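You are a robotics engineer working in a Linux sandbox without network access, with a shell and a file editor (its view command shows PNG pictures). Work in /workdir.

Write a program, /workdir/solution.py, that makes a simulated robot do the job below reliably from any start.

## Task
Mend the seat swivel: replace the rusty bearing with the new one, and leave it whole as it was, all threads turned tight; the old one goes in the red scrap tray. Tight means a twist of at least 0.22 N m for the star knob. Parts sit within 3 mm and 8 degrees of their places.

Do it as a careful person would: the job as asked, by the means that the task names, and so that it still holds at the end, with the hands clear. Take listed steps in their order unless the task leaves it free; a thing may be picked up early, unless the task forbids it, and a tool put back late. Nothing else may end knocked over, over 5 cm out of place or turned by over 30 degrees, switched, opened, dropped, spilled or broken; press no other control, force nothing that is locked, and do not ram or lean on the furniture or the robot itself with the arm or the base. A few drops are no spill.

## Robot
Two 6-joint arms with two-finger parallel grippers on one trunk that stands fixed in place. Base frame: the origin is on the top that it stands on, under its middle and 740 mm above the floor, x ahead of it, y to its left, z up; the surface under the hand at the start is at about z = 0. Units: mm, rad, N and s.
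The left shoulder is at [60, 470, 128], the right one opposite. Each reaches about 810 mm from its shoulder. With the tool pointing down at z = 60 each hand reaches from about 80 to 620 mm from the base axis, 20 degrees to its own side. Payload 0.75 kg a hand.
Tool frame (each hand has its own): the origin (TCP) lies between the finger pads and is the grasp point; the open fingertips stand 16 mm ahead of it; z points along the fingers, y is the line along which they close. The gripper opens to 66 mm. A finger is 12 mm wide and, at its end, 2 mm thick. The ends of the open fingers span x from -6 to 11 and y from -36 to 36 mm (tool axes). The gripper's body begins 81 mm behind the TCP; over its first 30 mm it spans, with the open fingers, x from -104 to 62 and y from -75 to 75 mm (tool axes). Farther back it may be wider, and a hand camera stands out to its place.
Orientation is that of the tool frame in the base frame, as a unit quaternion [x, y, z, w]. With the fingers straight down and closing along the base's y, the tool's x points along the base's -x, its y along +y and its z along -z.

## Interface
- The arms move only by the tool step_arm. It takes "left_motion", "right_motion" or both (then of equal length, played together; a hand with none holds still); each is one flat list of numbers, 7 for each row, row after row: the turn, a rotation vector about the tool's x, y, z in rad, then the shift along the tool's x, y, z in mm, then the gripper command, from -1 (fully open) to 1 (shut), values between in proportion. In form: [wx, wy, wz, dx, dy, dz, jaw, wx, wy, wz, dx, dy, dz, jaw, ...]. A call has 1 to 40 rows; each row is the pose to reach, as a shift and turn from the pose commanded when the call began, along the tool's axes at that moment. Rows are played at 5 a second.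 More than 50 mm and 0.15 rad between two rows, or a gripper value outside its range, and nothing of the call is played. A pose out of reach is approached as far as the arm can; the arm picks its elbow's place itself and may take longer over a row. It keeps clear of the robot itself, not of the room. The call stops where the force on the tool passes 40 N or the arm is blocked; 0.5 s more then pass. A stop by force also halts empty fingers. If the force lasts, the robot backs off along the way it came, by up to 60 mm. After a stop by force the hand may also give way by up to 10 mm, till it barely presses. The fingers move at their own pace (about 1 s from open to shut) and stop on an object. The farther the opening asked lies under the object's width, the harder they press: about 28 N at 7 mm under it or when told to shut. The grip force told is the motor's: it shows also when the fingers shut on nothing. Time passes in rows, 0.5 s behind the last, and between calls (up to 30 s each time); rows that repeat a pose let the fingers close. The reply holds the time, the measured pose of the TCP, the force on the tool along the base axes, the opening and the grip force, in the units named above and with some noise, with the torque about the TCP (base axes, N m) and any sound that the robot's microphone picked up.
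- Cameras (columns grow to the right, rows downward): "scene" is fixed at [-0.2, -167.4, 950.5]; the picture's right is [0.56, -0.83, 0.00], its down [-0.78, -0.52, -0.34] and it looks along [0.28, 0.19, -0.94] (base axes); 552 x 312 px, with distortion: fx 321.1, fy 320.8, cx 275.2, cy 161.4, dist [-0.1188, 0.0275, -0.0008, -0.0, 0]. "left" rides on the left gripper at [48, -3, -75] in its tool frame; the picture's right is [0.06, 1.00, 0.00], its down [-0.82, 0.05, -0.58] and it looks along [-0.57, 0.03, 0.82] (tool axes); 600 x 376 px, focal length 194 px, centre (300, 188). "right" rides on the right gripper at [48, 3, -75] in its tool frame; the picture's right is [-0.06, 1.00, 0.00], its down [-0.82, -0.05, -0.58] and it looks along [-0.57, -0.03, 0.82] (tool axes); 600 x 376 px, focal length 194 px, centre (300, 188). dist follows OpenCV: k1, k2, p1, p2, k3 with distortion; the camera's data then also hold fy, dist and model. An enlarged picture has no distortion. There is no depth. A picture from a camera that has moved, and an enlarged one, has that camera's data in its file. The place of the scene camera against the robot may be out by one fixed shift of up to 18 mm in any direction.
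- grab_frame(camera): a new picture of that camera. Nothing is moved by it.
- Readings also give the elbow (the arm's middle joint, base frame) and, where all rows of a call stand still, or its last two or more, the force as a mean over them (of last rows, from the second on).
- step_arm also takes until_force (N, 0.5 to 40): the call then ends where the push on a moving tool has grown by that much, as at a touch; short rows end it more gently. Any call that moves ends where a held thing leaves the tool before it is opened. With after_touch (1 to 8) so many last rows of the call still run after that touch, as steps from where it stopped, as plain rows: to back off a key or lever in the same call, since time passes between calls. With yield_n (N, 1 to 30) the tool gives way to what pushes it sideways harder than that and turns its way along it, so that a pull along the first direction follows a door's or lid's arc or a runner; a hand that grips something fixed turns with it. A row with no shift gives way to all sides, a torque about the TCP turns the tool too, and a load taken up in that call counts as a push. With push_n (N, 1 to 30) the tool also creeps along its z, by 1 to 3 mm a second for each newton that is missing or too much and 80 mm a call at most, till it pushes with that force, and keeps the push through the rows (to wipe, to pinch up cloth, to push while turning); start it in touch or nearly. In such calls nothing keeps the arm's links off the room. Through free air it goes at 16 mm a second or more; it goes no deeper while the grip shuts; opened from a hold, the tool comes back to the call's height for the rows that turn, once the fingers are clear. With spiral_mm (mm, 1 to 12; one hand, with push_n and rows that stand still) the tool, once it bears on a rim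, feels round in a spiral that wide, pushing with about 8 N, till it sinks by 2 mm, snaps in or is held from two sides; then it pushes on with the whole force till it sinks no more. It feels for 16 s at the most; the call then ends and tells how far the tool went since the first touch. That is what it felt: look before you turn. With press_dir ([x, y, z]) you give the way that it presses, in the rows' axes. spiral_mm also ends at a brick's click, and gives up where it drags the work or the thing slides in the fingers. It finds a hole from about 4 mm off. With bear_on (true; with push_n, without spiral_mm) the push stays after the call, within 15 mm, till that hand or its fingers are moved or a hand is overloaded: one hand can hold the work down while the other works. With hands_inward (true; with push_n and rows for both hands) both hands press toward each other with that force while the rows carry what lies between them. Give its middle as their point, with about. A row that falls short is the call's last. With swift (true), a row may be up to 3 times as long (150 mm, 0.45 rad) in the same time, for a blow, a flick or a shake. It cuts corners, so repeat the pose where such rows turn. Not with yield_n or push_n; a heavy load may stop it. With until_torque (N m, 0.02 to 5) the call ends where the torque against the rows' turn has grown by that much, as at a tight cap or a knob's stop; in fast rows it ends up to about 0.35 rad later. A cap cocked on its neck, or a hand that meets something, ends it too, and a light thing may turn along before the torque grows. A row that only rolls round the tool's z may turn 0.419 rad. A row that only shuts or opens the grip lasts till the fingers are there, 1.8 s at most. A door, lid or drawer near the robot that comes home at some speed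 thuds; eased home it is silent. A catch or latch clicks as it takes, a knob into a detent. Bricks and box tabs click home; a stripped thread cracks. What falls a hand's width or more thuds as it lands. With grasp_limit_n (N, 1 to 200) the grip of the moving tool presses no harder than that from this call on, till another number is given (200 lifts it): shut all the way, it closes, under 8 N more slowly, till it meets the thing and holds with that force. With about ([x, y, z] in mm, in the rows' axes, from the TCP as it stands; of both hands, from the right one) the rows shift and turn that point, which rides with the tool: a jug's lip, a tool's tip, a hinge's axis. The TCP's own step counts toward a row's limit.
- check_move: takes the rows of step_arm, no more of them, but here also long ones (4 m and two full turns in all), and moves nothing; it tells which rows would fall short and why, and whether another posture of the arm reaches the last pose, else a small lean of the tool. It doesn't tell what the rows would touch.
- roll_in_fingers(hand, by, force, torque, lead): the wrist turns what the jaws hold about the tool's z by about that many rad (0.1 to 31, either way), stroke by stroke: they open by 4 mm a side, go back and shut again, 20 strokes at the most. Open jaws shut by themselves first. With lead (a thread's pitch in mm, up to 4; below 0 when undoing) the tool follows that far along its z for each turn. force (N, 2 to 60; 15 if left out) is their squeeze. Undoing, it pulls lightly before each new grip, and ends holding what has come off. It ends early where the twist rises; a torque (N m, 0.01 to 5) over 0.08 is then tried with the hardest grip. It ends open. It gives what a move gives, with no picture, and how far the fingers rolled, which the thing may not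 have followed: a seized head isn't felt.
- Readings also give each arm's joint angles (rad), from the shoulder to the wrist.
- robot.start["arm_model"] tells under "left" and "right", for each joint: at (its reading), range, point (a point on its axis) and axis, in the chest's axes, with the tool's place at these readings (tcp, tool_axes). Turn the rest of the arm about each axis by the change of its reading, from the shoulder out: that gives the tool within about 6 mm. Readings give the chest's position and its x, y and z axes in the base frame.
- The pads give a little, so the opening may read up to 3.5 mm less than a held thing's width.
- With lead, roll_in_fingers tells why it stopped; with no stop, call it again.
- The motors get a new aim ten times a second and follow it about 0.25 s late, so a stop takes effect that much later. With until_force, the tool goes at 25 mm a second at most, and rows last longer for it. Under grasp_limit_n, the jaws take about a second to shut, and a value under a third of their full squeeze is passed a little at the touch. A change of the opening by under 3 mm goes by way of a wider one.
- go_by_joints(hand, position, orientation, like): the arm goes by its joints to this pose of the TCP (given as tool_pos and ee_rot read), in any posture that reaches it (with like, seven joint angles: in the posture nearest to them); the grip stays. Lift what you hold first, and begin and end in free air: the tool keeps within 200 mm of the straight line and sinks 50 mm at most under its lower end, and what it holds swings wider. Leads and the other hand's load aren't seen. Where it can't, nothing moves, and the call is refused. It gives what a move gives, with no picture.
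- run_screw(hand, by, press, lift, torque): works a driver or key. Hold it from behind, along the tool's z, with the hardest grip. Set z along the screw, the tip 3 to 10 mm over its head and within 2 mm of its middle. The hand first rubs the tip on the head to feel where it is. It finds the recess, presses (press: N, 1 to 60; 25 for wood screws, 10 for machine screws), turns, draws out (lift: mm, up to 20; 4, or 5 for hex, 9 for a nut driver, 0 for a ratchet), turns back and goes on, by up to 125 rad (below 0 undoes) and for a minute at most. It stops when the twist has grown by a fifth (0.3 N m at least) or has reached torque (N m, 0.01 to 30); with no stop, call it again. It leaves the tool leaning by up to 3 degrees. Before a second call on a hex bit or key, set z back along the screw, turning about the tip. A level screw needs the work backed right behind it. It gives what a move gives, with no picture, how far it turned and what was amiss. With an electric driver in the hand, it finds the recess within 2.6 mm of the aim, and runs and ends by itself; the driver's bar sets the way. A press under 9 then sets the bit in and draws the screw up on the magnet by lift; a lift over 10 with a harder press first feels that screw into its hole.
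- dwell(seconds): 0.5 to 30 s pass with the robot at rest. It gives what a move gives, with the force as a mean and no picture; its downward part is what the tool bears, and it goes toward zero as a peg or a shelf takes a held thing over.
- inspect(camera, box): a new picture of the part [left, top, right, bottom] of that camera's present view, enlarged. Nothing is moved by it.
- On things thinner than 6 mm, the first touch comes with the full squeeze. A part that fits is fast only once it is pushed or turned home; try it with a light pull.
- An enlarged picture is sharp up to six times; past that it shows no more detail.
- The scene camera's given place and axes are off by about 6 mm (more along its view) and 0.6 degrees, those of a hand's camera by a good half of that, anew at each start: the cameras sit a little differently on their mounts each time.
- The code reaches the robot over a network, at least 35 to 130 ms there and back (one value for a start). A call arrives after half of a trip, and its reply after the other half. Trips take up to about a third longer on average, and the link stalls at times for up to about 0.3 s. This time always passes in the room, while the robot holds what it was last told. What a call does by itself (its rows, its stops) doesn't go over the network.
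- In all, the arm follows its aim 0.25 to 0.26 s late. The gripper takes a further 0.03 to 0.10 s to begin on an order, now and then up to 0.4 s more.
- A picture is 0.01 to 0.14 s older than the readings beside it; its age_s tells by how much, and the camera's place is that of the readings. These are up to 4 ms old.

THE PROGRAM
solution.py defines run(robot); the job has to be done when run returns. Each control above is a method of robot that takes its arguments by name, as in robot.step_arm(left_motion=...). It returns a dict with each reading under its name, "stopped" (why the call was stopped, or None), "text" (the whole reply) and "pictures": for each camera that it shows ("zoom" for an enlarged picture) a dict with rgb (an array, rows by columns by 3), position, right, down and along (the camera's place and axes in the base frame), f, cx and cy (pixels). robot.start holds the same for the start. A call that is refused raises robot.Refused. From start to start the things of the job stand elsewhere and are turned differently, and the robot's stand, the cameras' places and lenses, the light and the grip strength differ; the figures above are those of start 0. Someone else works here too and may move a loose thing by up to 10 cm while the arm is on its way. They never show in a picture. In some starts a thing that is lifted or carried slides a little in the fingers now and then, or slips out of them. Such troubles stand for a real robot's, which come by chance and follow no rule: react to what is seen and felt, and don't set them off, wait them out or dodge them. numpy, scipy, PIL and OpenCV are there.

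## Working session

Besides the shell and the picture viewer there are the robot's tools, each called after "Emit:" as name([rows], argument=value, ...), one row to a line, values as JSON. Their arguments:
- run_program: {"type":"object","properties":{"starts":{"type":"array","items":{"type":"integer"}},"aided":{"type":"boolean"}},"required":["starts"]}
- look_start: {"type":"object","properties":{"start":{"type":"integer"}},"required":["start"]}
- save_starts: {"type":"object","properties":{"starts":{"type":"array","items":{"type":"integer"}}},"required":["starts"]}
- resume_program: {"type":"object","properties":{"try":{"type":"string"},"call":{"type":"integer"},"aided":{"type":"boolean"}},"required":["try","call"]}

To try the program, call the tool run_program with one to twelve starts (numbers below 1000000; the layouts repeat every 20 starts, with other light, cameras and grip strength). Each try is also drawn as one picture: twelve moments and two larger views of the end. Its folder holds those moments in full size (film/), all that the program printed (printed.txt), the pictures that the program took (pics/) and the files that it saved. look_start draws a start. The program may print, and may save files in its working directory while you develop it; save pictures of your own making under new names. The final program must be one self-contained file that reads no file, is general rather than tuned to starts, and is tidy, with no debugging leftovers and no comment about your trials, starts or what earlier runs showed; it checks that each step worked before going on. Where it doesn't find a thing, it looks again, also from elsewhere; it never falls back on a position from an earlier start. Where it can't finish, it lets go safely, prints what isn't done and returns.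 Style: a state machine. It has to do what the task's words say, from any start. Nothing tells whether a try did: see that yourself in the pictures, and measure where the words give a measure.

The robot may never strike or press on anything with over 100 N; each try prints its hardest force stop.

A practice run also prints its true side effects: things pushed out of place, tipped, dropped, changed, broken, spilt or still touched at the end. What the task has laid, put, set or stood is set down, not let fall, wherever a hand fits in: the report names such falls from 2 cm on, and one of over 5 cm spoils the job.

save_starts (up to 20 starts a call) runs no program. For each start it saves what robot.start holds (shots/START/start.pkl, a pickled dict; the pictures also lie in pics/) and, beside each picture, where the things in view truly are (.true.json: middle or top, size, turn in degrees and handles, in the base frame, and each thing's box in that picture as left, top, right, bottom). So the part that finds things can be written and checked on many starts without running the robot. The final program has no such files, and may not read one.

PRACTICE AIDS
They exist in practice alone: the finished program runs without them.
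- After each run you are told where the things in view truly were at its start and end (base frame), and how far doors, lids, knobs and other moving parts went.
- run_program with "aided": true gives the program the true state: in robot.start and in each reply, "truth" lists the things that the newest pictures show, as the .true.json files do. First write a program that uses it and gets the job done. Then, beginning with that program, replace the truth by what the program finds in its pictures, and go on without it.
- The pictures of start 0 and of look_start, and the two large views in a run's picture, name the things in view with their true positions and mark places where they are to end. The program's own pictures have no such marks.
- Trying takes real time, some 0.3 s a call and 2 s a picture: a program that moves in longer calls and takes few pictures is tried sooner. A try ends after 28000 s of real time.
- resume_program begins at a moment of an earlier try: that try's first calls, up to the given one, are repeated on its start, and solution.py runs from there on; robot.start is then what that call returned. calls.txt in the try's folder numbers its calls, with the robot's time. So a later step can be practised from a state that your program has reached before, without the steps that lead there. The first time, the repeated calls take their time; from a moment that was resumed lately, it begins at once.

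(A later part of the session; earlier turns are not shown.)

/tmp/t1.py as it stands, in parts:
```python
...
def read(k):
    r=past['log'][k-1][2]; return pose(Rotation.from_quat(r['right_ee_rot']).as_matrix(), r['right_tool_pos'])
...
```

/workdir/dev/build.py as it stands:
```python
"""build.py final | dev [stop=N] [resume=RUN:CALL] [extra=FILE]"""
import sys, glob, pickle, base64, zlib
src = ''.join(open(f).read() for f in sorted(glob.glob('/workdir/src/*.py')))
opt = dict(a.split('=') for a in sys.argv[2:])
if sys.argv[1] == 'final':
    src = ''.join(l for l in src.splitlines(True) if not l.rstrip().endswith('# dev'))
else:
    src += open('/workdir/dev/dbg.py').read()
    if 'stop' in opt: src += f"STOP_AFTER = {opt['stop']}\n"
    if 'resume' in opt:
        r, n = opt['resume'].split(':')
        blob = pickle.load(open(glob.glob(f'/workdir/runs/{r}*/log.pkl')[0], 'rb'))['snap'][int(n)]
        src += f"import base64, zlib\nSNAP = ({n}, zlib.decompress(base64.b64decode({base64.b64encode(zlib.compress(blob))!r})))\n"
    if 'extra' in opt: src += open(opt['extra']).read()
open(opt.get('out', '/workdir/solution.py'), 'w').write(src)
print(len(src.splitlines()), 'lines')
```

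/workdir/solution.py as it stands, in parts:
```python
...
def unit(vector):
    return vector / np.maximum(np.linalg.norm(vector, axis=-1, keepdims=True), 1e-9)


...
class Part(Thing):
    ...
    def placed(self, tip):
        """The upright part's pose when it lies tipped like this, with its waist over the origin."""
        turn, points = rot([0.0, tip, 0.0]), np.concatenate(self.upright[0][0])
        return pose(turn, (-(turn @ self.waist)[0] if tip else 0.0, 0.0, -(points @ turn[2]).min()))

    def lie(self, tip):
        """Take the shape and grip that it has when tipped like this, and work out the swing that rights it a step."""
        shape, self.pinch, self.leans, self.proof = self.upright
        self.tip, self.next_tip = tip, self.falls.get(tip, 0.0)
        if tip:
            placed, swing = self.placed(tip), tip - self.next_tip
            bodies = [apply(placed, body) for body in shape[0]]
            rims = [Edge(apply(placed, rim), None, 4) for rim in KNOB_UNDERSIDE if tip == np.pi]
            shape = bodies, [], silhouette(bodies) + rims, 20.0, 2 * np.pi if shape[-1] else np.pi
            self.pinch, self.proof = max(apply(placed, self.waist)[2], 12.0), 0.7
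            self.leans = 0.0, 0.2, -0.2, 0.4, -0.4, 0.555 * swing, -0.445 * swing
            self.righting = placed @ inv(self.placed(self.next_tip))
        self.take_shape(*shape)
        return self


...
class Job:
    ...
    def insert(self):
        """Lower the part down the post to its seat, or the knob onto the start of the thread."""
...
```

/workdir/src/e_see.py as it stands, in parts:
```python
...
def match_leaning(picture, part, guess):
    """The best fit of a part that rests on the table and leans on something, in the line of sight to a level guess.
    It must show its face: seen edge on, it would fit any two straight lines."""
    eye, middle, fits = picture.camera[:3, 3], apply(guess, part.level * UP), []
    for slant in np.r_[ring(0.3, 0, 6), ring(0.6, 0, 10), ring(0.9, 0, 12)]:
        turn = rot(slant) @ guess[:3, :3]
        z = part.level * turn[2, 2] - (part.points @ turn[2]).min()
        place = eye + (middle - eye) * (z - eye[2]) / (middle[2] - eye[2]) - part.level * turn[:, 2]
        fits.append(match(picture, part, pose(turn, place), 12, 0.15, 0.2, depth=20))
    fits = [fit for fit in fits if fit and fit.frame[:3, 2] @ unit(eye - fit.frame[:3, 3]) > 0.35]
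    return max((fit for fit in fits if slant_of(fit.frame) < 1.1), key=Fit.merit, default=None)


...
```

```bash
cd /workdir; cp -r src dev/src_038; python - <<'E'
import sys; sys.path.insert(0,'dev'); from ed import *
sub(C,"            placed, swing = self.placed(tip), tip - self.next_tip\n","            placed, swing, lobed = self.placed(tip), tip - self.next_tip, shape[-1] > 0\n")
sub(C,"20.0, 2 * np.pi if shape[-1] else np.pi","20.0, 2 * np.pi if lobed else np.pi")
sub(C,"self.waist)[2], 12.0), 0.7\n","self.waist)[2], 12.0), 0.7 if lobed else 0.8\n")
sub(E,"unit(eye - fit.frame[:3, 3]) > 0.35]","unit(eye - fit.frame[:3, 3]) > 0.45]")
E
python dev/build.py dev stop=8; python -c "import ast;ast.parse(open('solution.py').read())"
```

```text
1938 lines
```

Emit:
run_program(starts=[124,125,126,127,128,129,130,131,132,133,135,137])

```text
start 124: the program ran to its end; ended at 844 s after 583 calls; force stops 0; side effects: none; picture: runs/039_start124/film.png
truly, at the start (base frame, mm): new bearing middle [225.0, 12.0, 8.0], turned 80.0 degrees; seat spider middle [349.0, -11.0, 86.0], turned -90.0 degrees; brass collar middle [349.0, -11.0, 105.0], turned -90.0 degrees; star knob middle [349.0, -12.0, 121.0], turned -90.0 degrees; rusty bearing middle [349.0, -11.0, 64.0], turned -90.0 degrees; scrap top [388.0, -241.0, 4.0], turned -64.0 degrees; swivel stand middle [349.0, -11.0, 60.0], turned -90.0 degrees; red scrap tray middle [388.0, -241.0, 15.0], turned -64.0 degrees; leaflet middle [628.0, -34.0, 133.0], turned -91.0 degrees
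truly, at the end (base frame, mm): new bearing middle [349.0, -10.0, 64.0], turned 68.0 degrees; seat spider middle [349.0, -10.0, 86.0], turned -90.0 degrees; brass collar middle [349.0, -10.0, 105.0], turned -103.0 degrees; star knob middle [350.0, -10.0, 121.0], turned 39.0 degrees; rusty bearing middle [390.0, -243.0, 12.0], turned -112.0 degrees; scrap top [388.0, -241.0, 4.0], turned -64.0 degrees; yellow duster middle [278.0, 478.0, 25.0], its own corners [[383.0, 517.0, 5.0], [330.0, 433.0, 29.0], [223.0, 416.0, 39.0], [223.0, 545.0, 61.0]], 21% lying open; red scrap tray middle [388.0, -241.0, 15.0], turned -64.0 degrees; cloth tub middle [389.0, 474.0, 40.0], turned -90.0 degrees; green cloth middle [478.0, 483.0, 34.0], its own corners [[509.0, 480.0, 5.0], [454.0, 398.0, 7.0], [545.0, 405.0, 53.0], [494.0, 580.0, 62.0]], 26% lying open; swivel stand middle [349.0, -11.0, 60.0], turned -90.0 degrees; orange t-shirt middle [407.0, -629.0, 44.0], its own corners (two of the hem, then the upper outer ends) [[414.0, -723.0, 3.0], [388.0, -618.0, 2.0], [533.0, -709.0, 12.0], [347.0, -697.0, 1.0]], the middle of its top edge [438.0, -519.0, 4.0], 12% lying open
[271] Setback: the arm was stopped
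[583] The swivel is mended.
[583] real 868 cpu 53 sim 844.4 pics 135

start 125: the program ran to its end; ended at 737 s after 510 calls; force stops 0; side effects: none; picture: runs/039_start125/film.png
truly, at the start (base frame, mm): new bearing middle [384.0, 144.0, 8.0], turned 165.0 degrees; seat spider middle [349.0, -11.0, 86.0], turned -90.0 degrees; brass collar middle [349.0, -11.0, 105.0], turned -90.0 degrees; star knob middle [349.0, -12.0, 121.0], turned -90.0 degrees; rusty bearing middle [349.0, -11.0, 64.0], turned -90.0 degrees; scrap top [325.0, -257.0, 4.0], turned -110.0 degrees; red scrap tray middle [325.0, -257.0, 15.0], turned -110.0 degrees; swivel stand middle [349.0, -11.0, 60.0], turned -90.0 degrees; leaflet middle [633.0, 6.0, 133.0], turned -87.0 degrees
truly, at the end (base frame, mm): new bearing middle [349.0, -12.0, 64.0], turned 151.0 degrees; seat spider middle [348.0, -11.0, 86.0], turned -91.0 degrees; brass collar middle [349.0, -11.0, 105.0], turned 51.0 degrees; star knob middle [350.0, -10.0, 121.0], turned 30.0 degrees; rusty bearing middle [321.0, -254.0, 12.0], turned -166.0 degrees; scrap top [325.0, -258.0, 4.0], turned -110.0 degrees; red scrap tray middle [325.0, -258.0, 15.0], turned -110.0 degrees; yellow duster middle [278.0, 478.0, 25.0], its own corners [[383.0, 517.0, 5.0], [330.0, 433.0, 29.0], [223.0, 416.0, 39.0], [223.0, 545.0, 61.0]], 21% lying open; cloth tub middle [389.0, 474.0, 40.0], turned -90.0 degrees; green cloth middle [478.0, 483.0, 34.0], its own corners [[509.0, 480.0, 5.0], [454.0, 398.0, 7.0], [545.0, 405.0, 53.0], [494.0, 580.0, 62.0]], 26% lying open; swivel stand middle [349.0, -11.0, 60.0], turned -90.0 degrees; orange t-shirt middle [407.0, -629.0, 44.0], its own corners (two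 of the hem, then the upper outer ends) [[414.0, -723.0, 3.0], [388.0, -618.0, 2.0], [533.0, -709.0, 12.0], [347.0, -697.0, 1.0]], the middle of its top edge [438.0, -519.0, 4.0], 12% lying open
[179] Setback: the arm was stopped
[342] Setback: the arm was stopped
[510] The swivel is mended.
[510] real 758 cpu 50 sim 737.1 pics 114

start 126: the program ran to its end; ended at 781 s after 528 calls; force stops 0; side effects: none; picture: runs/039_start126/film.png
truly, at the start (base frame, mm): new bearing middle [363.0, 293.0, 8.0], turned -117.0 degrees; seat spider middle [349.0, -11.0, 86.0], turned -90.0 degrees; brass collar middle [349.0, -11.0, 105.0], turned -90.0 degrees; star knob middle [349.0, -12.0, 121.0], turned -90.0 degrees; rusty bearing middle [349.0, -11.0, 64.0], turned -90.0 degrees; scrap top [330.0, -266.0, 4.0], turned -102.0 degrees; swivel stand middle [349.0, -11.0, 60.0], turned -90.0 degrees; red scrap tray middle [330.0, -266.0, 15.0], turned -102.0 degrees; leaflet middle [617.0, -23.0, 133.0], turned -87.0 degrees; yellow duster middle [278.0, 478.0, 25.0], its own corners [[383.0, 517.0, 5.0], [331.0, 433.0, 29.0], [223.0, 416.0, 39.0], [223.0, 545.0, 61.0]], 21% lying open; cloth tub middle [389.0, 474.0, 40.0], turned -90.0 degrees; green cloth middle [478.0, 483.0, 34.0], its own corners [[509.0, 479.0, 5.0], [455.0, 398.0, 7.0], [545.0, 405.0, 53.0], [495.0, 580.0, 62.0]], 26% lying open
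truly, at the end (base frame, mm): new bearing middle [350.0, -12.0, 64.0], turned 131.0 degrees; seat spider middle [350.0, -11.0, 86.0], turned -90.0 degrees; brass collar middle [349.0, -11.0, 105.0], turned -101.0 degrees; star knob middle [351.0, -11.0, 121.0], turned 20.0 degrees; rusty bearing middle [332.0, -263.0, 12.0], turned -168.0 degrees; scrap top [331.0, -266.0, 4.0], turned -102.0 degrees; red scrap tray middle [331.0, -266.0, 15.0], turned -102.0 degrees; cloth tub middle [389.0, 474.0, 40.0], turned -90.0 degrees; swivel stand middle [349.0, -11.0, 60.0], turned -90.0 degrees; orange t-shirt middle [406.0, -629.0, 44.0], its own corners (two of the hem, then the upper outer ends) [[414.0, -723.0, 3.0], [388.0, -619.0, 2.0], [533.0, -710.0, 12.0], [347.0, -697.0, 1.0]], the middle of its top edge [438.0, -519.0, 4.0], 12% lying open
[528] The swivel is mended.
[528] real 804 cpu 50 sim 781.0 pics 114

start 127: the program ran to its end; ended at 921 s after 642 calls; force stops 0; side effects: none; picture: runs/039_start127/film.png
truly, at the start (base frame, mm): new bearing middle [356.0, 173.0, 8.0], turned -56.0 degrees; seat spider middle [349.0, -11.0, 86.0], turned -90.0 degrees; brass collar middle [349.0, -11.0, 105.0], turned -90.0 degrees; star knob middle [349.0, -12.0, 121.0], turned -90.0 degrees; rusty bearing middle [349.0, -11.0, 64.0], turned -90.0 degrees; scrap top [384.0, -262.0, 4.0], turned -60.0 degrees; swivel stand middle [349.0, -11.0, 60.0], turned -90.0 degrees; red scrap tray middle [384.0, -262.0, 15.0], turned -60.0 degrees; leaflet middle [619.0, -31.0, 133.0], turned -85.0 degrees
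truly, at the end (base frame, mm): new bearing middle [350.0, -12.0, 64.0], turned -73.0 degrees; seat spider middle [350.0, -11.0, 86.0], turned -91.0 degrees; brass collar middle [349.0, -12.0, 105.0], turned -96.0 degrees; star knob middle [351.0, -11.0, 121.0], turned 18.0 degrees; rusty bearing middle [386.0, -261.0, 12.0], turned -111.0 degrees; scrap top [384.0, -261.0, 4.0], turned -60.0 degrees; red scrap tray middle [384.0, -261.0, 15.0], turned -60.0 degrees; cloth tub middle [389.0, 474.0, 40.0], turned -90.0 degrees; green cloth middle [478.0, 483.0, 34.0], its own corners [[509.0, 479.0, 5.0], [455.0, 398.0, 7.0], [545.0, 405.0, 53.0], [495.0, 580.0, 62.0]], 26% lying open; orange t-shirt middle [406.0, -629.0, 44.0], its own corners (two of the hem, then the upper outer ends) [[414.0, -723.0, 3.0], [388.0, -619.0, 2.0], [533.0, -710.0, 12.0], [347.0, -697.0, 1.0]], the middle of its top edge [438.0, -519.0, 4.0], 12% lying open; swivel stand middle [349.0, -12.0, 60.0], turned -90.0 degrees
[420] Setback: the star knob does not go down the post
[642] The swivel is mended.
[642] real 927 cpu 61 sim 920.9 pics 139

start 128: the program ran to its end; ended at 749 s after 507 calls; force stops 0; side effects: none; picture: runs/039_start128/film.png
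truly, at the start (base frame, mm): new bearing middle [385.0, 183.0, 8.0], turned -11.0 degrees; seat spider middle [349.0, 39.0, 86.0], turned -90.0 degrees; brass collar middle [349.0, 39.0, 105.0], turned -90.0 degrees; star knob middle [349.0, 38.0, 121.0], turned -90.0 degrees; rusty bearing middle [349.0, 39.0, 64.0], turned -90.0 degrees; scrap top [318.0, -246.0, 4.0], turned -62.0 degrees; red scrap tray middle [318.0, -246.0, 15.0], turned -62.0 degrees; swivel stand middle [349.0, 39.0, 60.0], turned -90.0 degrees; leaflet middle [629.0, 14.0, 133.0], turned -91.0 degrees
truly, at the end (base frame, mm): new bearing middle [349.0, 38.0, 64.0], turned -29.0 degrees; seat spider middle [350.0, 39.0, 86.0], turned -90.0 degrees; brass collar middle [350.0, 39.0, 105.0], turned -79.0 degrees; star knob middle [350.0, 40.0, 121.0], turned 56.0 degrees; rusty bearing middle [319.0, -241.0, 12.0], turned -107.0 degrees; scrap top [314.0, -242.0, 4.0], turned -61.0 degrees; red scrap tray middle [314.0, -242.0, 15.0], turned -61.0 degrees; yellow duster middle [278.0, 528.0, 25.0], its own corners [[382.0, 567.0, 5.0], [330.0, 483.0, 29.0], [223.0, 466.0, 39.0], [223.0, 595.0, 61.0]], 21% lying open; cloth tub middle [389.0, 524.0, 40.0], turned -90.0 degrees; orange t-shirt middle [407.0, -579.0, 44.0], its own corners (two of the hem, then the upper outer ends) [[414.0, -673.0, 3.0], [388.0, -568.0, 2.0], [533.0, -659.0, 12.0], [347.0, -647.0, 1.0]], the middle of its top edge [438.0, -469.0, 4.0], 12% lying open; swivel stand middle [349.0, 39.0, 60.0], turned -90.0 degrees; green cloth middle [478.0, 533.0, 34.0], its own corners [[509.0, 530.0, 5.0], [454.0, 448.0, 7.0], [545.0, 455.0, 53.0], [494.0, 630.0, 62.0]], 26% lying open; yoke jig middle [657.0, -361.0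, 59.0], turned -90.0 degrees
[507] The swivel is mended.
[507] real 776 cpu 49 sim 749.0 pics 112

start 129: the program ran to its end; ended at 752 s after 510 calls; force stops 0; side effects: none; picture: runs/039_start129/film.png
truly, at the start (base frame, mm): new bearing middle [239.0, 138.0, 8.0], turned -140.0 degrees; seat spider middle [349.0, -11.0, 86.0], turned -90.0 degrees; brass collar middle [349.0, -11.0, 105.0], turned -90.0 degrees; star knob middle [349.0, -12.0, 121.0], turned -90.0 degrees; rusty bearing middle [349.0, -11.0, 64.0], turned -90.0 degrees; scrap top [318.0, -282.0, 4.0], turned -109.0 degrees; red scrap tray middle [318.0, -282.0, 15.0], turned -109.0 degrees; swivel stand middle [349.0, -11.0, 60.0], turned -90.0 degrees; leaflet middle [624.0, 12.0, 133.0], turned -92.0 degrees
truly, at the end (base frame, mm): new bearing middle [349.0, -12.0, 64.0], turned -134.0 degrees; seat spider middle [348.0, -11.0, 86.0], turned -90.0 degrees; brass collar middle [349.0, -10.0, 105.0], turned -144.0 degrees; star knob middle [350.0, -11.0, 121.0], turned 21.0 degrees; rusty bearing middle [317.0, -279.0, 12.0], turned -167.0 degrees; scrap top [319.0, -280.0, 4.0], turned -109.0 degrees; red scrap tray middle [319.0, -280.0, 15.0], turned -109.0 degrees; yellow duster middle [278.0, 478.0, 25.0], its own corners [[383.0, 517.0, 5.0], [331.0, 433.0, 29.0], [223.0, 416.0, 39.0], [223.0, 545.0, 61.0]], 21% lying open; cloth tub middle [389.0, 474.0, 40.0], turned -90.0 degrees; green cloth middle [478.0, 483.0, 34.0], its own corners [[509.0, 479.0, 5.0], [455.0, 398.0, 7.0], [545.0, 405.0, 53.0], [495.0, 580.0, 62.0]], 26% lying open; orange t-shirt middle [406.0, -629.0, 44.0], its own corners (two of the hem, then the upper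 outer ends) [[414.0, -723.0, 3.0], [388.0, -619.0, 2.0], [533.0, -710.0, 12.0], [347.0, -697.0, 1.0]], the middle of its top edge [438.0, -519.0, 4.0], 12% lying open; swivel stand middle [349.0, -11.0, 60.0], turned -90.0 degrees; yoke jig middle [657.0, -411.0, 59.0], turned -90.0 degrees
[510] The swivel is mended.
[510] real 792 cpu 50 sim 752.3 pics 110

start 130: the program ran to its end; ended at 851 s after 605 calls; force stops 0; side effects: none; picture: runs/039_start130/film.png
truly, at the start (base frame, mm): new bearing middle [278.0, 287.0, 8.0], turned 125.0 degrees; seat spider middle [349.0, 39.0, 86.0], turned -90.0 degrees; brass collar middle [349.0, 39.0, 105.0], turned -90.0 degrees; star knob middle [349.0, 38.0, 121.0], turned -90.0 degrees; rusty bearing middle [349.0, 39.0, 64.0], turned -90.0 degrees; scrap top [317.0, -230.0, 4.0], turned -79.0 degrees; red scrap tray middle [317.0, -230.0, 15.0], turned -79.0 degrees; swivel stand middle [349.0, 39.0, 60.0], turned -90.0 degrees; leaflet middle [629.0, 45.0, 133.0], turned -96.0 degrees; yellow duster middle [278.0, 528.0, 25.0], its own corners [[383.0, 567.0, 5.0], [331.0, 483.0, 29.0], [223.0, 466.0, 39.0], [223.0, 595.0, 61.0]], 21% lying open; cloth tub middle [389.0, 524.0, 40.0], turned -90.0 degrees
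truly, at the end (base frame, mm): new bearing middle [351.0, 40.0, 64.0], turned 109.0 degrees; seat spider middle [351.0, 40.0, 86.0], turned -89.0 degrees; brass collar middle [350.0, 40.0, 105.0], turned -76.0 degrees; star knob middle [351.0, 42.0, 121.0], turned 53.0 degrees; rusty bearing middle [319.0, -225.0, 12.0], turned -106.0 degrees; scrap top [316.0, -231.0, 4.0], turned -79.0 degrees; red scrap tray middle [316.0, -231.0, 15.0], turned -79.0 degrees; yellow duster middle [278.0, 528.0, 25.0], its own corners [[383.0, 567.0, 5.0], [331.0, 483.0, 29.0], [223.0, 466.0, 39.0], [223.0, 595.0, 61.0]], 21% lying open; cloth tub middle [389.0, 524.0, 40.0], turned -90.0 degrees; orange t-shirt middle [406.0, -579.0, 44.0], its own corners (two of the hem, then the upper outer ends) [[414.0, -673.0, 3.0], [388.0, -569.0, 2.0], [533.0, -660.0, 12.0], [347.0, -647.0, 1.0]], the middle of its top edge [438.0, -469.0, 4.0], 12% lying open; swivel stand middle [350.0, 41.0, 60.0], turned -89.0 degrees; green cloth middle [478.0, 533.0, 34.0], its own corners [[509.0, 529.0, 5.0], [455.0, 448.0, 7.0], [545.0, 455.0, 53.0], [495.0, 630.0, 62.0]], 26% lying open; yoke jig middle [657.0, -361.0, 59.0], turned -90.0 degrees
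[605] The swivel is mended.
[605] real 870 cpu 51 sim 851.4 pics 142

start 131: the program ran to its end; ended at 848 s after 584 calls; force stops 0; side effects: none; picture: runs/039_start131/film.png
truly, at the start (base frame, mm): new bearing middle [246.0, 164.0, 8.0], turned -126.0 degrees; seat spider middle [349.0, -11.0, 86.0], turned -90.0 degrees; brass collar middle [349.0, -11.0, 105.0], turned -90.0 degrees; star knob middle [349.0, -12.0, 121.0], turned -90.0 degrees; rusty bearing middle [349.0, -11.0, 64.0], turned -90.0 degrees; scrap top [382.0, -239.0, 4.0], turned -74.0 degrees; red scrap tray middle [382.0, -239.0, 15.0], turned -74.0 degrees; swivel stand middle [349.0, -11.0, 60.0], turned -90.0 degrees; leaflet middle [622.0, -9.0, 133.0], turned -91.0 degrees; yellow duster middle [278.0, 478.0, 25.0], its own corners [[383.0, 517.0, 5.0], [331.0, 433.0, 29.0], [223.0, 416.0, 39.0], [223.0, 545.0, 61.0]], 21% lying open; cloth tub middle [389.0, 474.0, 40.0], turned -90.0 degrees; green cloth middle [478.0, 483.0, 34.0], its own corners [[509.0, 479.0, 5.0], [455.0, 398.0, 7.0], [545.0, 405.0, 53.0], [495.0, 580.0, 62.0]], 26% lying open
truly, at the end (base frame, mm): new bearing middle [349.0, -12.0, 64.0], turned -126.0 degrees; seat spider middle [349.0, -10.0, 86.0], turned -90.0 degrees; brass collar middle [349.0, -10.0, 105.0], turned -91.0 degrees; star knob middle [350.0, -10.0, 121.0], turned 25.0 degrees; rusty bearing middle [383.0, -238.0, 12.0], turned -109.0 degrees; scrap top [382.0, -239.0, 4.0], turned -74.0 degrees; yellow duster middle [278.0, 478.0, 25.0], its own corners [[383.0, 517.0, 5.0], [331.0, 433.0, 29.0], [223.0, 416.0, 39.0], [223.0, 545.0, 61.0]], 21% lying open; red scrap tray middle [382.0,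 -239.0, 15.0], turned -74.0 degrees; cloth tub middle [389.0, 474.0, 40.0], turned -90.0 degrees; green cloth middle [478.0, 483.0, 34.0], its own corners [[509.0, 479.0, 5.0], [455.0, 398.0, 7.0], [545.0, 405.0, 53.0], [495.0, 580.0, 62.0]], 26% lying open; swivel stand middle [349.0, -11.0, 60.0], turned -90.0 degrees; orange t-shirt middle [406.0, -629.0, 44.0], its own corners (two of the hem, then the upper outer ends) [[414.0, -723.0, 3.0], [388.0, -619.0, 2.0], [533.0, -710.0, 12.0], [347.0, -697.0, 1.0]], the middle of its top edge [438.0, -519.0, 4.0], 12% lying open
[224] Setback: the arm was stopped
[462] Setback: the star knob does not go down the post
[584] The swivel is mended.
[584] real 883 cpu 72 sim 847.8 pics 143

start 132: the program ran to its end; ended at 757 s after 517 calls; force stops 0; side effects: none; picture: runs/039_start132/film.png
truly, at the start (base frame, mm): new bearing middle [326.0, 144.0, 8.0], turned -174.0 degrees; seat spider middle [349.0, -11.0, 86.0], turned -90.0 degrees; brass collar middle [349.0, -11.0, 105.0], turned -90.0 degrees; star knob middle [349.0, -12.0, 121.0], turned -90.0 degrees; rusty bearing middle [349.0, -11.0, 64.0], turned -90.0 degrees; scrap top [364.0, -230.0, 4.0], turned -88.0 degrees; red scrap tray middle [364.0, -230.0, 15.0], turned -88.0 degrees; swivel stand middle [349.0, -11.0, 60.0], turned -90.0 degrees; leaflet middle [614.0, -15.0, 133.0], turned -95.0 degrees
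truly, at the end (base frame, mm): new bearing middle [349.0, -12.0, 64.0], turned 177.0 degrees; seat spider middle [349.0, -10.0, 86.0], turned -90.0 degrees; brass collar middle [349.0, -10.0, 105.0], turned -100.0 degrees; star knob middle [350.0, -11.0, 121.0], turned 22.0 degrees; rusty bearing middle [370.0, -231.0, 12.0], turned -110.0 degrees; scrap top [364.0, -230.0, 4.0], turned -88.0 degrees; yellow duster middle [278.0, 478.0, 25.0], its own corners [[383.0, 517.0, 5.0], [331.0, 433.0, 29.0], [223.0, 416.0, 39.0], [223.0, 545.0, 61.0]], 21% lying open; red scrap tray middle [364.0, -230.0, 15.0], turned -88.0 degrees; cloth tub middle [389.0, 474.0, 40.0], turned -90.0 degrees; green cloth middle [478.0, 483.0, 34.0], its own corners [[509.0, 479.0, 5.0], [455.0, 398.0, 7.0], [545.0, 405.0, 53.0], [495.0, 580.0, 62.0]], 26% lying open; swivel stand middle [349.0, -11.0, 60.0], turned -90.0 degrees; orange t-shirt middle [406.0, -629.0, 44.0], its own corners (two of the hem, then the upper outer ends) [[414.0, -723.0, 3.0], [388.0, -619.0, 2.0], [533.0, -710.0, 12.0], [347.0, -697.0, 1.0]], the middle of its top edge [438.0, -519.0, 4.0], 12% lying open
[517] The swivel is mended.
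[517] real 776 cpu 51 sim 757.0 pics 116

start 133: the program ran to its end; ended at 726 s after 511 calls; force stops 0; side effects: none; picture: runs/039_start133/film.png
truly, at the start (base frame, mm): new bearing middle [338.0, 290.0, 8.0], turned 170.0 degrees; seat spider middle [349.0, 39.0, 86.0], turned -90.0 degrees; brass collar middle [349.0, 39.0, 105.0], turned -90.0 degrees; star knob middle [349.0, 38.0, 121.0], turned -90.0 degrees; rusty bearing middle [349.0, 39.0, 64.0], turned -90.0 degrees; scrap top [336.0, -190.0, 4.0], turned -87.0 degrees; swivel stand middle [349.0, 39.0, 60.0], turned -90.0 degrees; red scrap tray middle [336.0, -190.0, 15.0], turned -87.0 degrees; leaflet middle [625.0, 29.0, 133.0], turned -84.0 degrees; yellow duster middle [278.0, 528.0, 25.0], its own corners [[383.0, 567.0, 5.0], [331.0, 483.0, 29.0], [223.0, 466.0, 39.0], [223.0, 595.0, 61.0]], 21% lying open; cloth tub middle [389.0, 524.0, 40.0], turned -90.0 degrees
truly, at the end (base frame, mm): new bearing middle [350.0, 39.0, 64.0], turned 147.0 degrees; seat spider middle [350.0, 39.0, 86.0], turned -90.0 degrees; brass collar middle [349.0, 38.0, 105.0], turned -79.0 degrees; star knob middle [350.0, 40.0, 121.0], turned 50.0 degrees; rusty bearing middle [334.0, -191.0, 12.0], turned -133.0 degrees; scrap top [336.0, -190.0, 4.0], turned -87.0 degrees; red scrap tray middle [336.0, -190.0, 15.0], turned -87.0 degrees; yellow duster middle [278.0, 528.0, 25.0], its own corners [[383.0, 567.0, 5.0], [331.0, 483.0, 29.0], [223.0, 466.0, 39.0], [223.0, 595.0, 61.0]], 21% lying open; cloth tub middle [389.0, 524.0, 40.0], turned -90.0 degrees; orange t-shirt middle [406.0, -579.0, 44.0], its own corners (two of the hem, then the upper outer ends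) [[414.0, -673.0, 3.0], [388.0, -569.0, 2.0], [533.0, -660.0, 12.0], [347.0, -647.0, 1.0]], the middle of its top edge [438.0, -469.0, 4.0], 12% lying open; green cloth middle [478.0, 533.0, 34.0], its own corners [[509.0, 529.0, 5.0], [455.0, 448.0, 7.0], [545.0, 455.0, 53.0], [495.0, 630.0, 62.0]], 26% lying open; swivel stand middle [349.0, 39.0, 60.0], turned -90.0 degrees; yoke jig middle [657.0, -361.0, 59.0], turned -90.0 degrees
[511] The swivel is mended.
[511] real 756 cpu 48 sim 725.8 pics 118

start 135: the program ran to its end; ended at 775 s after 525 calls; force stops 0; side effects: none; picture: runs/039_start135/film.png
truly, at the start (base frame, mm): new bearing middle [348.0, 132.0, 8.0], turned -168.0 degrees; seat spider middle [349.0, -11.0, 86.0], turned -90.0 degrees; brass collar middle [349.0, -11.0, 105.0], turned -90.0 degrees; star knob middle [349.0, -12.0, 121.0], turned -90.0 degrees; rusty bearing middle [349.0, -11.0, 64.0], turned -90.0 degrees; scrap top [317.0, -261.0, 4.0], turned -96.0 degrees; red scrap tray middle [317.0, -261.0, 15.0], turned -96.0 degrees; swivel stand middle [349.0, -11.0, 60.0], turned -90.0 degrees; leaflet middle [631.0, 1.0, 133.0], turned -84.0 degrees
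truly, at the end (base frame, mm): new bearing middle [349.0, -12.0, 64.0], turned -176.0 degrees; seat spider middle [349.0, -11.0, 86.0], turned -90.0 degrees; brass collar middle [349.0, -10.0, 105.0], turned -103.0 degrees; star knob middle [350.0, -11.0, 121.0], turned 20.0 degrees; rusty bearing middle [317.0, -254.0, 12.0], turned -128.0 degrees; scrap top [317.0, -261.0, 4.0], turned -96.0 degrees; red scrap tray middle [317.0, -261.0, 15.0], turned -96.0 degrees; yellow duster middle [278.0, 478.0, 25.0], its own corners [[383.0, 517.0, 5.0], [331.0, 433.0, 29.0], [223.0, 416.0, 39.0], [223.0, 545.0, 61.0]], 21% lying open; cloth tub middle [389.0, 474.0, 40.0], turned -90.0 degrees; green cloth middle [478.0, 483.0, 34.0], its own corners [[509.0, 479.0, 5.0], [455.0, 398.0, 7.0], [545.0, 405.0, 53.0], [495.0, 580.0, 62.0]], 26% lying open; swivel stand middle [349.0, -11.0, 60.0], turned -90.0 degrees; orange t-shirt middle [406.0, -629.0, 44.0], its own corners (two of the hem, then the upper outer ends) [[414.0, -723.0, 3.0], [388.0, -619.0, 2.0], [533.0, -710.0, 12.0], [347.0, -697.0, 1.0]], the middle of its top edge [438.0, -519.0, 4.0], 12% lying open
[525] The swivel is mended.
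[525] real 809 cpu 51 sim 775.3 pics 112

start 137: the program ran to its end; ended at 750 s after 533 calls; force stops 0; side effects: none; picture: runs/039_start137/film.png
truly, at the start (base frame, mm): new bearing middle [380.0, 110.0, 8.0], turned 98.0 degrees; seat spider middle [349.0, -11.0, 86.0], turned -90.0 degrees; brass collar middle [349.0, -11.0, 105.0], turned -90.0 degrees; star knob middle [349.0, -12.0, 121.0], turned -90.0 degrees; rusty bearing middle [349.0, -11.0, 64.0], turned -90.0 degrees; scrap top [371.0, -252.0, 4.0], turned -76.0 degrees; swivel stand middle [349.0, -11.0, 60.0], turned -90.0 degrees; red scrap tray middle [371.0, -252.0, 15.0], turned -76.0 degrees; leaflet middle [637.0, 17.0, 133.0], turned -94.0 degrees
truly, at the end (base frame, mm): new bearing middle [350.0, -13.0, 64.0], turned 86.0 degrees; seat spider middle [350.0, -12.0, 86.0], turned -91.0 degrees; brass collar middle [350.0, -13.0, 105.0], turned -101.0 degrees; star knob middle [351.0, -12.0, 121.0], turned 21.0 degrees; rusty bearing middle [372.0, -246.0, 12.0], turned -169.0 degrees; scrap top [372.0, -251.0, 4.0], turned -76.0 degrees; yellow duster middle [278.0, 478.0, 25.0], its own corners [[383.0, 517.0, 5.0], [331.0, 433.0, 29.0], [223.0, 416.0, 39.0], [223.0, 545.0, 61.0]], 21% lying open; red scrap tray middle [372.0, -251.0, 15.0], turned -76.0 degrees; cloth tub middle [389.0, 474.0, 40.0], turned -90.0 degrees; green cloth middle [478.0, 483.0, 34.0], its own corners [[509.0, 479.0, 5.0], [455.0, 398.0, 7.0], [545.0, 405.0, 53.0], [495.0, 580.0, 62.0]], 26% lying open; swivel stand middle [350.0, -12.0, 60.0], turned -91.0 degrees; orange t-shirt middle [406.0, -629.0, 44.0], its own corners (two of the hem, then the upper outer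 ends) [[414.0, -723.0, 3.0], [388.0, -619.0, 2.0], [533.0, -710.0, 12.0], [347.0, -697.0, 1.0]], the middle of its top edge [438.0, -519.0, 4.0], 12% lying open
[533] The swivel is mended.
[533] real 826 cpu 53 sim 749.9 pics 130
```

```bash
cd /workdir; for s in 124 125 131; do grep -H ">> step_arm" runs/039_start$s/say.txt | grep -v "until_torque" | grep -v "None |" | cut -c1-260; done; echo; for d in runs/039_start*; do echo -n "$d "; grep "tighten" $d/say.txt | grep -v STATE | tail -1; done; echo; awk -F'[][]' '$2>=405 && $2<=445' runs/039_start127/say.txt | cut -c1-200
```

```text
runs/039_start124/say.txt:[271]   >> step_arm {} stopped in row 9 (right hand): the held thing left the tool; the commanded pose is now the measured one | stopped in row 9 (right hand): the held thing left the tool; the commanded pose is now the measured one
runs/039_start125/say.txt:[179]   >> step_arm {} stopped in row 9 (right hand): the held thing left the tool; the commanded pose is now the measured one | heard: thud | stopped in row 9 (right hand): the held thing left the tool; the commanded pose is now the 
runs/039_start125/say.txt:[342]   >> step_arm {} stopped in row 15 (left hand): the arm was blocked; the commanded pose is now the measured one | the left upper arm leant on something, up to 36 N | hardest press of base, trunk or arm so far: 32 N | stopped in 
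runs/039_start131/say.txt:[224]   >> step_arm {} stopped in row 8 (right hand): the held thing left the tool; the commanded pose is now the measured one | stopped in row 8 (right hand): the held thing left the tool; the commanded pose is now the measured one

runs/039_start124 [573]   tighten 0.11 0.362 0.059
runs/039_start125 [501]   tighten -0.188 0.372 0.061
runs/039_start126 [519]   tighten 0.01 0.355 0.056
runs/039_start127 [633]   tighten 0.056 0.402 0.063
runs/039_start128 [498]   tighten 0.038 0.346 0.057
runs/039_start129 [501]   tighten 0.058 0.372 0.055
runs/039_start130 [596]   tighten 0.03 0.383 0.064
runs/039_start131 [573]   tighten -0.019 0.343 0.049
runs/039_start132 [508]   tighten 0.035 0.371 0.061
runs/039_start133 [502]   tighten 0.049 0.375 0.064
runs/039_start135 [516]   tighten 0.024 0.364 0.058
runs/039_start137 [524]   tighten 0.037 0.37 0.064

[405] shut star knob 39.6 [ 0.58 -0.32 -0.61]
[405] STATE lift star knob post right t 550.6
[408]   see star knob 169/173=0.98 z 26.9 tint [ 0.01 -0.08] off [-0.16  0.46 -0.42] [-0.59  0.06 -0.12]
[408] STATE carry star knob post right t 553.3
[408] held star knob slide 0.0 z 0.2 tilt 0.009
[408] aim star knob post 16.8 [345.24  -5.61 109.5 ]
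[412]   see star knob 164/173=0.95 z 128.1 tint [ 0.02 -0.03] off [-0.07 -0.23  0.11] [-0.46  0.02 -0.31]
[412] STATE line_up star knob post right t 560.1
[414]   see stand 228/232=0.98
[414] sight right innov [-0.04 -0.   -0.01] [ 0.23  0.05 -0.35] left [ 0.03  0.03 -0.1 ] J6 -2.79
[414] held star knob slide 0.2 z 0.3 tilt 0.017
[414] STATE insert star knob post right t 562.4
[415]   lower 5.9 [-0.42 -0.06] push 12.5 0.0 [ 9.3 15.4  3.5]
[416]   lower 6.2 [-1.92  0.16] push -11.0 -5.2 [-6.6 -9.8 -5.2]
[417]   lower 6.4 [-0.72 -0.44] push -5.3 -1.0 [-3.5 -4.6 -2. ]
[418]   lower 7.3 [-0.44 -1.02] push -13.7 -3.5 [ -9.9 -15.   -4.5]
[419]   lower 6.2 [0.27 0.47] push 5.2 4.8 [2.8 3.2 3.8]
[420]   see star knob 171/176=0.97 z 123.9 tint [ 0.02 -0.02] off [0.08 0.2  0.02] [ 0.58 -0.04  0.3 ]
[420] inserted star knob over rest 6.2 [0.27 0.47]
[420] PRINT Setback: the star knob does not go down the post
[420] STATE recover star knob post right t 567.5
[421] STATE carry star knob post right t 569.0
[421] held star knob slide 0.1 z 0.3 tilt 0.007
[421] aim star knob post 18.8 [345.24  -5.61 109.5 ]
[425]   see star knob 166/175=0.95 z 128.4 tint [ 0.03 -0.03] off [-0.1  -0.12 -0.09] [-0.42  0.13 -0.21]
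[425] STATE line_up star knob post right t 573.0
[427]   see stand 224/227=0.99
[427] sight right innov [0.1  0.04 0.03] [-0.55 -0.1   0.19] left [ 0.02 -0.14  0.11] J6 -2.8
[434] settle 7 [-0.23  0.16 -0.03] [-0.57 -0.18  1.74] push 14.6
[435]   see star knob 160/165=0.97 z 127.1 tint [ 0.01 -0.04] off [-0.38 -1.68 -0.63] [-5.51  1.48  0.26]
[436]   see stand 228/233=0.98
[436] sight right innov [ 0.02 -0.01  0.13] [0.23 0.18 0.06] left [0.1  0.07 0.04] J6 -2.8
[441] settle 5 [ 2.74 -1.58 -0.36] [-0.04 -0.01 -0.96] push 6.9
[442]   see star knob 163/168=0.97 z 125.1 tint [ 0.01 -0.04] off [-0.01 -0.08  0.04] [-0.1  -0.13 -0.13]
[443]   see stand 247/251=0.98
[443] sight right innov [ 0.   -0.04  0.09] [-0.11  0.1   0.09] left [-0.09  0.04  0.04] J6 -2.8
[443] held star knob slide 0.6 z -0.3 tilt 0.115
[443] STATE carry star knob post right t 599.7
[443] held star knob slide 0.6 z -0.3 tilt 0.115
[443] aim star knob table 0.3 [ 230. -160.    0.]
```

```bash
cd /workdir; awk -F'[][]' '$2>=440 && $2<=485' runs/039_start131/say.txt | cut -c1-200
```

```text
[440]   see stand 213/220=0.97
[440] sight right innov [-0.05  0.14 -0.01] [-0.51 -0.42 -0.53] left [-0.03 -0.01 -0.2 ] J6 -2.8
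[442] settle 2 [ 1.66 -0.88 -0.44] [-0.84  0.94  1.66] push 5.1
[443]   see star knob 162/168=0.96 z 127.8 tint [ 0.03 -0.02] off [-0.11 -0.    0.16] [0.35 0.3  0.13]
[444]   see stand 211/217=0.97
[444] sight right innov [-0.02  0.26  0.  ] [ 0.42  0.63 -0.64] left [ 0.32  0.28 -0.35] J6 -2.8
[452] settle 8 [ 0.78 -0.33 -0.09] [-0.35  0.83 -2.19] push 14.0
[453]   see star knob 161/167=0.96 z 123.8 tint [ 0.04 -0.02] off [-0.01 -0.04  0.03] [-0.04 -0.    0.01]
[454]   see stand 218/223=0.98
[454] sight right innov [-0.03  0.08  0.04] [0.26 0.29 0.41] left [0.18 0.19 0.25] J6 -2.8
[455] settle 1 [ 0.86 -0.56 -0.3 ] [-0.06  0.6   1.62] push 12.1
[456]   see star knob 159/167=0.95 z 127.6 tint [ 0.03 -0.02] off [-0.    0.01 -0.01] [-0.01  0.01 -0.01]
[457]   see stand 215/220=0.98
[457] sight right innov [-0.04  0.03 -0.12] [0.18 0.38 0.13] left [0.13 0.29 0.1 ] J6 -2.8
[457] held star knob slide 0.1 z 0.9 tilt 0.005
[457] STATE insert star knob post right t 629.4
[458]   lower 8.1 [0.06 0.15] push 5.5 -0.9 [3.7 7.4 1. ]
[459]   lower 8.8 [-1.02 -0.3 ] push -7.8 -3.5 [-4.7 -7.1 -4.5]
[460]   lower 10.5 [-0.95 -0.03] push -5.9 -0.8 [-4.7 -8.1 -1.8]
[461]   lower 9.0 [-0.81  0.28] push 3.0 4.2 [0.7 1.3 3.2]
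[462]   see star knob 160/167=0.96 z 126.7 tint [ 0.04 -0.02] off [-0.   -0.02  0.02] [-0.01 -0.04 -0.03]
[462] inserted star knob over rest 9.0 [-0.81  0.28]
[462] PRINT Setback: the star knob does not go down the post
[462] STATE recover star knob post right t 634.3
[464] STATE carry star knob post right t 636.9
[464] held star knob slide 0.0 z 0.9 tilt 0.004
[464] aim star knob post 30.1 [363.18 -14.12 109.5 ]
[468]   see star knob 161/166=0.97 z 147.6 tint [ 0.04 -0.03] off [ 0.09  0.02 -0.04] [-0.17 -0.31 -0.2 ]
[468] STATE line_up star knob post right t 640.9
[471]   see stand 211/218=0.97
[471] sight right innov [ 0.05 -0.    0.39] [ 0.62  0.32 -0.15] left [ 0.09  0.02 -0.09] J6 -2.79
[478] settle 6 [ 0.75 -0.46 -0.35] [ 0.11  0.48 -1.62] push 7.3
[479]   see star knob 160/168=0.95 z 124.5 tint [ 0.04 -0.02] off [-0.1   0.03  0.13] [0.38 0.41 0.23]
[480]   see stand 220/228=0.96
[480] sight right innov [ 0.    0.12 -0.31] [-0.28 -0.08  0.28] left [ 0.02 -0.05  0.21] J6 -2.78
[480] held star knob slide 0.0 z 1.0 tilt 0.003
[480] STATE insert star knob post right t 657.4
[481]   lower 7.4 [-0.27  1.53] push 1.9 -0.3 [ 1.8  2.3 -0.5]
[482]   lower 5.3 [-1.35  0.37] push 9.7 2.8 [ 7.1 13.   2.9]
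[483]   lower 3.5 [-1.32  0.56] push 15.2 5.6 [ 9.  17.6  6. ]
[484]   lower 4.0 [-0.97  0.06] push 3.6 0.9 [2.1 4.9 1.6]
[485]   lower 3.2 [0.04 0.33] push 8.5 2.6 [5.5 9.7 3.6]
```

```bash
cd /workdir; grep -n "\[342\]" runs/039_start125/say.txt | cut -c1-600; awk -F'[][]' '$2>=300 && $2<=365' runs/039_start125/say.txt | cut -c1-200; grep -l "leant" runs/*/say.txt
```

```text
300:[342]   >> step_arm {} stopped in row 15 (left hand): the arm was blocked; the commanded pose is now the measured one | the left upper arm leant on something, up to 36 N | hardest press of base, trunk or arm so far: 32 N | stopped in row 15 (left hand): the arm was blocked; the commanded pose is now the measured one
301:[342] PRINT Setback: the arm was stopped
302:[342] STATE recover brass collar post left t 471.3
303:[342] STATE take_stock brass collar post left t 471.3
[302] settle 1 [-0.07  0.07  0.03] [ 0.35  0.74 -0.48] push 4.1
[303] shut spider 39.4 [ 0.62  0.37 -1.  ]
[303] STATE lift spider post right t 419.7
[306]   see spider 319/322=0.99 z 25.4 tint [0.19 0.08] off [ 0.54 -0.04 -0.71] [-0.24 -0.34 -2.64]
[306] STATE carry spider post right t 422.4
[306] held spider slide 0.8 z 0.1 tilt 0.006
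[306] aim spider post 2.6 [348.08  -7.39  72.  ]
[310]   see spider 312/324=0.96 z 139.3 tint [0.21 0.13] off [-0.    0.02 -0.04] [-0.05 -0.01 -0.03]
[310] STATE line_up spider post right t 429.6
[311]   see stand 160/165=0.97
[311] sight right innov [ 0.3  -0.01 -0.4 ] [ 0.06 -0.14 -0.37] left [ 0.   -0.61 -0.02] J6 -0.71
[314] settle 3 [-0.    0.02 -0.04] [-0.11  0.5   0.64] push 3.5
[315]   see spider 313/323=0.97 z 126.6 tint [0.21 0.13] off [-0.02  0.01 -0.02] [-0.    0.01  0.01]
[316]   see stand 148/156=0.95
[316] sight right innov [ 0.03 -0.    0.43] [-0.33 -0.46 -0.47] left [-0.2  -0.23 -0.26] J6 -0.72
[316] STATE insert spider post right t 436.3
[317]   lower 46.6 [-0.3 -0. ] push 5.1 0.1 [2.9 4.6 2.4]
[318]   lower 38.1 [-0.65 -0.59] push 3.1 -0.7 [2.2 3.5 1.2]
[319]   lower 32.2 [-0.41 -0.91] push 3.5 0.0 [2.5 3.5 1.5]
[320]   lower 31.0 [ 0.19 -0.28] push 2.2 0.4 [1.2 1.  2. ]
[321]   lower 28.4 [0.88 0.36] push 1.4 -0.2 [1.3 1.2 1.1]
[322]   lower 25.6 [0.6  0.48] push 2.6 0.9 [0.7 1.6 2.3]
[323]   lower 22.2 [0.32 0.02] push 1.3 -0.0 [1.3 0.3 1.4]
[324]   lower 14.1 [0.28 0.02] push 2.5 0.3 [1.5 1.5 1.7]
[325]   lower 6.4 [0.41 0.42] push 2.8 0.2 [1.8 1.9 1.7]
[326]   lower 3.8 [0.71 1.04] push 1.6 -0.1 [1.4 0.8 1.3]
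[327]   lower 0.0 [0.36 0.28] push 3.1 0.5 [1.8 2.  1.9]
[328]   lower -0.6 [0.55 1.08] push 11.9 7.7 [3.4 4.6 9.2]
[329]   lower -0.6 [0.68 1.11] push 13.0 10.3 [ 3.3  2.5 11.8]
[329] inserted spider over rest -0.7 [0.68 1.11]
[330]   eased 12.9 [4.2 5.2 9.2] 101.6
[334]   see stand 228/248=0.92
[334] sight right innov [ 0.02 -0.08 -0.07] [0.   0.04 0.49] left [-0.01 -0.02  0.21] J6 -0.74
[335]   see spider 396/412=0.96 z 71.3 tint [0.2  0.11] off [-0.9   0.09 -0.69] [-0.4   0.05 -0.67]
[335] seated spider [-0.9   0.09 71.31] -0.7436470118091599
[335] STATE choose spider post right t 456.9
[335] plan brass collar post strain 10.9 left 0.25 -1.5
[335] STATE approach brass collar post left t 456.9
[342]   >> step_arm {} stopped in row 15 (left hand): the arm was blocked; the commanded pose is now the measured one | the left upper arm leant on something, up to 36 N | hardest press of base, trunk
[342] PRINT Setback: the arm was stopped
[342] STATE recover brass collar post left t 471.3
[342] STATE take_stock brass collar post left t 471.3
[343]   see brass collar 81/81=1.00 z 6.9 tint [0.11 0.78] off [4.17 1.42 6.9 ] [0.05 0.28 0.  ]
[343] spotted brass collar tip 0.0 [ 25.07 242.99   6.9 ] slant 0.0 scrapped True
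[343] STATE choose brass collar post left t 471.3
[343] plan brass collar post strain 8.9 left 0.25 -1.5
[343] STATE approach brass collar post left t 471.3
[344]   >> step_arm {} None | the left upper arm leant on something, up to 17 N | hardest press of base, trunk or arm so far: 32 N
[345]   >> step_arm {} None | hardest press of base, trunk or arm so far: 32 N
[346]   see brass collar 217/219=0.99 z 6.3 tint [0.29 1.12] off [-1.36 -1.02 -0.65] [0.21 0.45 0.  ]
[346] spotted brass collar tip 0.0 [ 24.15 241.56   6.25] slant 0.0 scrapped True
[347]   >> step_arm {} None | hardest press of base, trunk or arm so far: 32 N
[348]   see brass collar 234/235=1.00 z 5.5 tint [0.28 1.15] off [-0.34 -1.19 -0.77] [0.27 0.56 0.  ]
[348] spotted brass collar tip 0.0 [ 24.24 240.33   5.49] slant 0.0 scrapped True
[348] STATE grasp brass collar post left t 477.2
[349]   >> step_arm {} None | hardest press of base, trunk or arm so far: 32 N
[350]   >> step_arm {} None | hardest press of base, trunk or arm so far: 32 N
[351]   >> step_arm {} None | hardest press of base, trunk or arm so far: 32 N
[351] settle 2 [ 0.18 -0.11 -0.12] [ 0.25 -0.03 -0.05] push 8.9
[352]   >> step_arm {} None | hardest press of base, trunk or arm so far: 32 N
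[352] shut brass collar 27.7 [-0.21 -0.43 -0.2 ]
[352] STATE lift brass collar post left t 483.4
[353]   >> step_arm {} None | hardest press of base, trunk or arm so far: 32 N
[354]   >> step_arm {} None | hardest press of base, trunk or arm so far: 32 N
[355]   see brass collar 197/197=1.00 z 31.2 tint [0.26 1.15] off [-0.16 -0.41 -0.63] [0.39 0.54 0.  ]
[355] STATE carry brass collar post left t 485.9
[355] held brass collar slide 0.1 z -0.4 tilt 0.014
[355] aim brass collar post 0.1 [348.08  -7.39 101.  ]
[356]   >> step_arm {} None | hardest press of base, trunk or arm so far: 32 N
[357]   >> step_arm {} None | hardest press of base, trunk or arm so far: 32 N
[358]   >> step_arm {} None | hardest press of base, trunk or arm so far: 32 N
[359]   >> step_arm {} None | hardest press of base, trunk or arm so far: 32 N
[360]   see brass collar 196/196=1.00 z 127.6 tint [0.32 1.54] off [ 0.13 -0.06  0.14] [-0.14 -0.12  0.  ]
[360] STATE line_up brass collar post left t 495.3
[361]   see stand 280/291=0.96
[361] sight left innov [-0.32 -0.15 -0.  ] [0.23 0.03 0.04] left [-0.22  0.38  0.01] J6 -0.0
[362]   >> step_arm {} None | hardest press of base, trunk or arm so far: 32 N
[363]   >> step_arm {} None | hardest press of base, trunk or arm so far: 32 N
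[363] settle 2 [ 0.17  0.06 -0.1 ] [ 0.07  0.4  -1.37] push 10.9
[364]   see brass collar 195/196=0.99 z 124.6 tint [0.32 1.5 ] off [-0.02  0.   -0.01] [0.01 0.04 0.  ]
[365]   see stand 287/296=0.97
[365] sight left innov [-0.13 -0.11 -0.06] [-0.21  0.22 -0.02] left [-0.19  0.19 -0.01] J6 0.01
[365] STATE insert brass collar post left t 499.6
runs/022_start20/say.txt
runs/039_start125/say.txt
```

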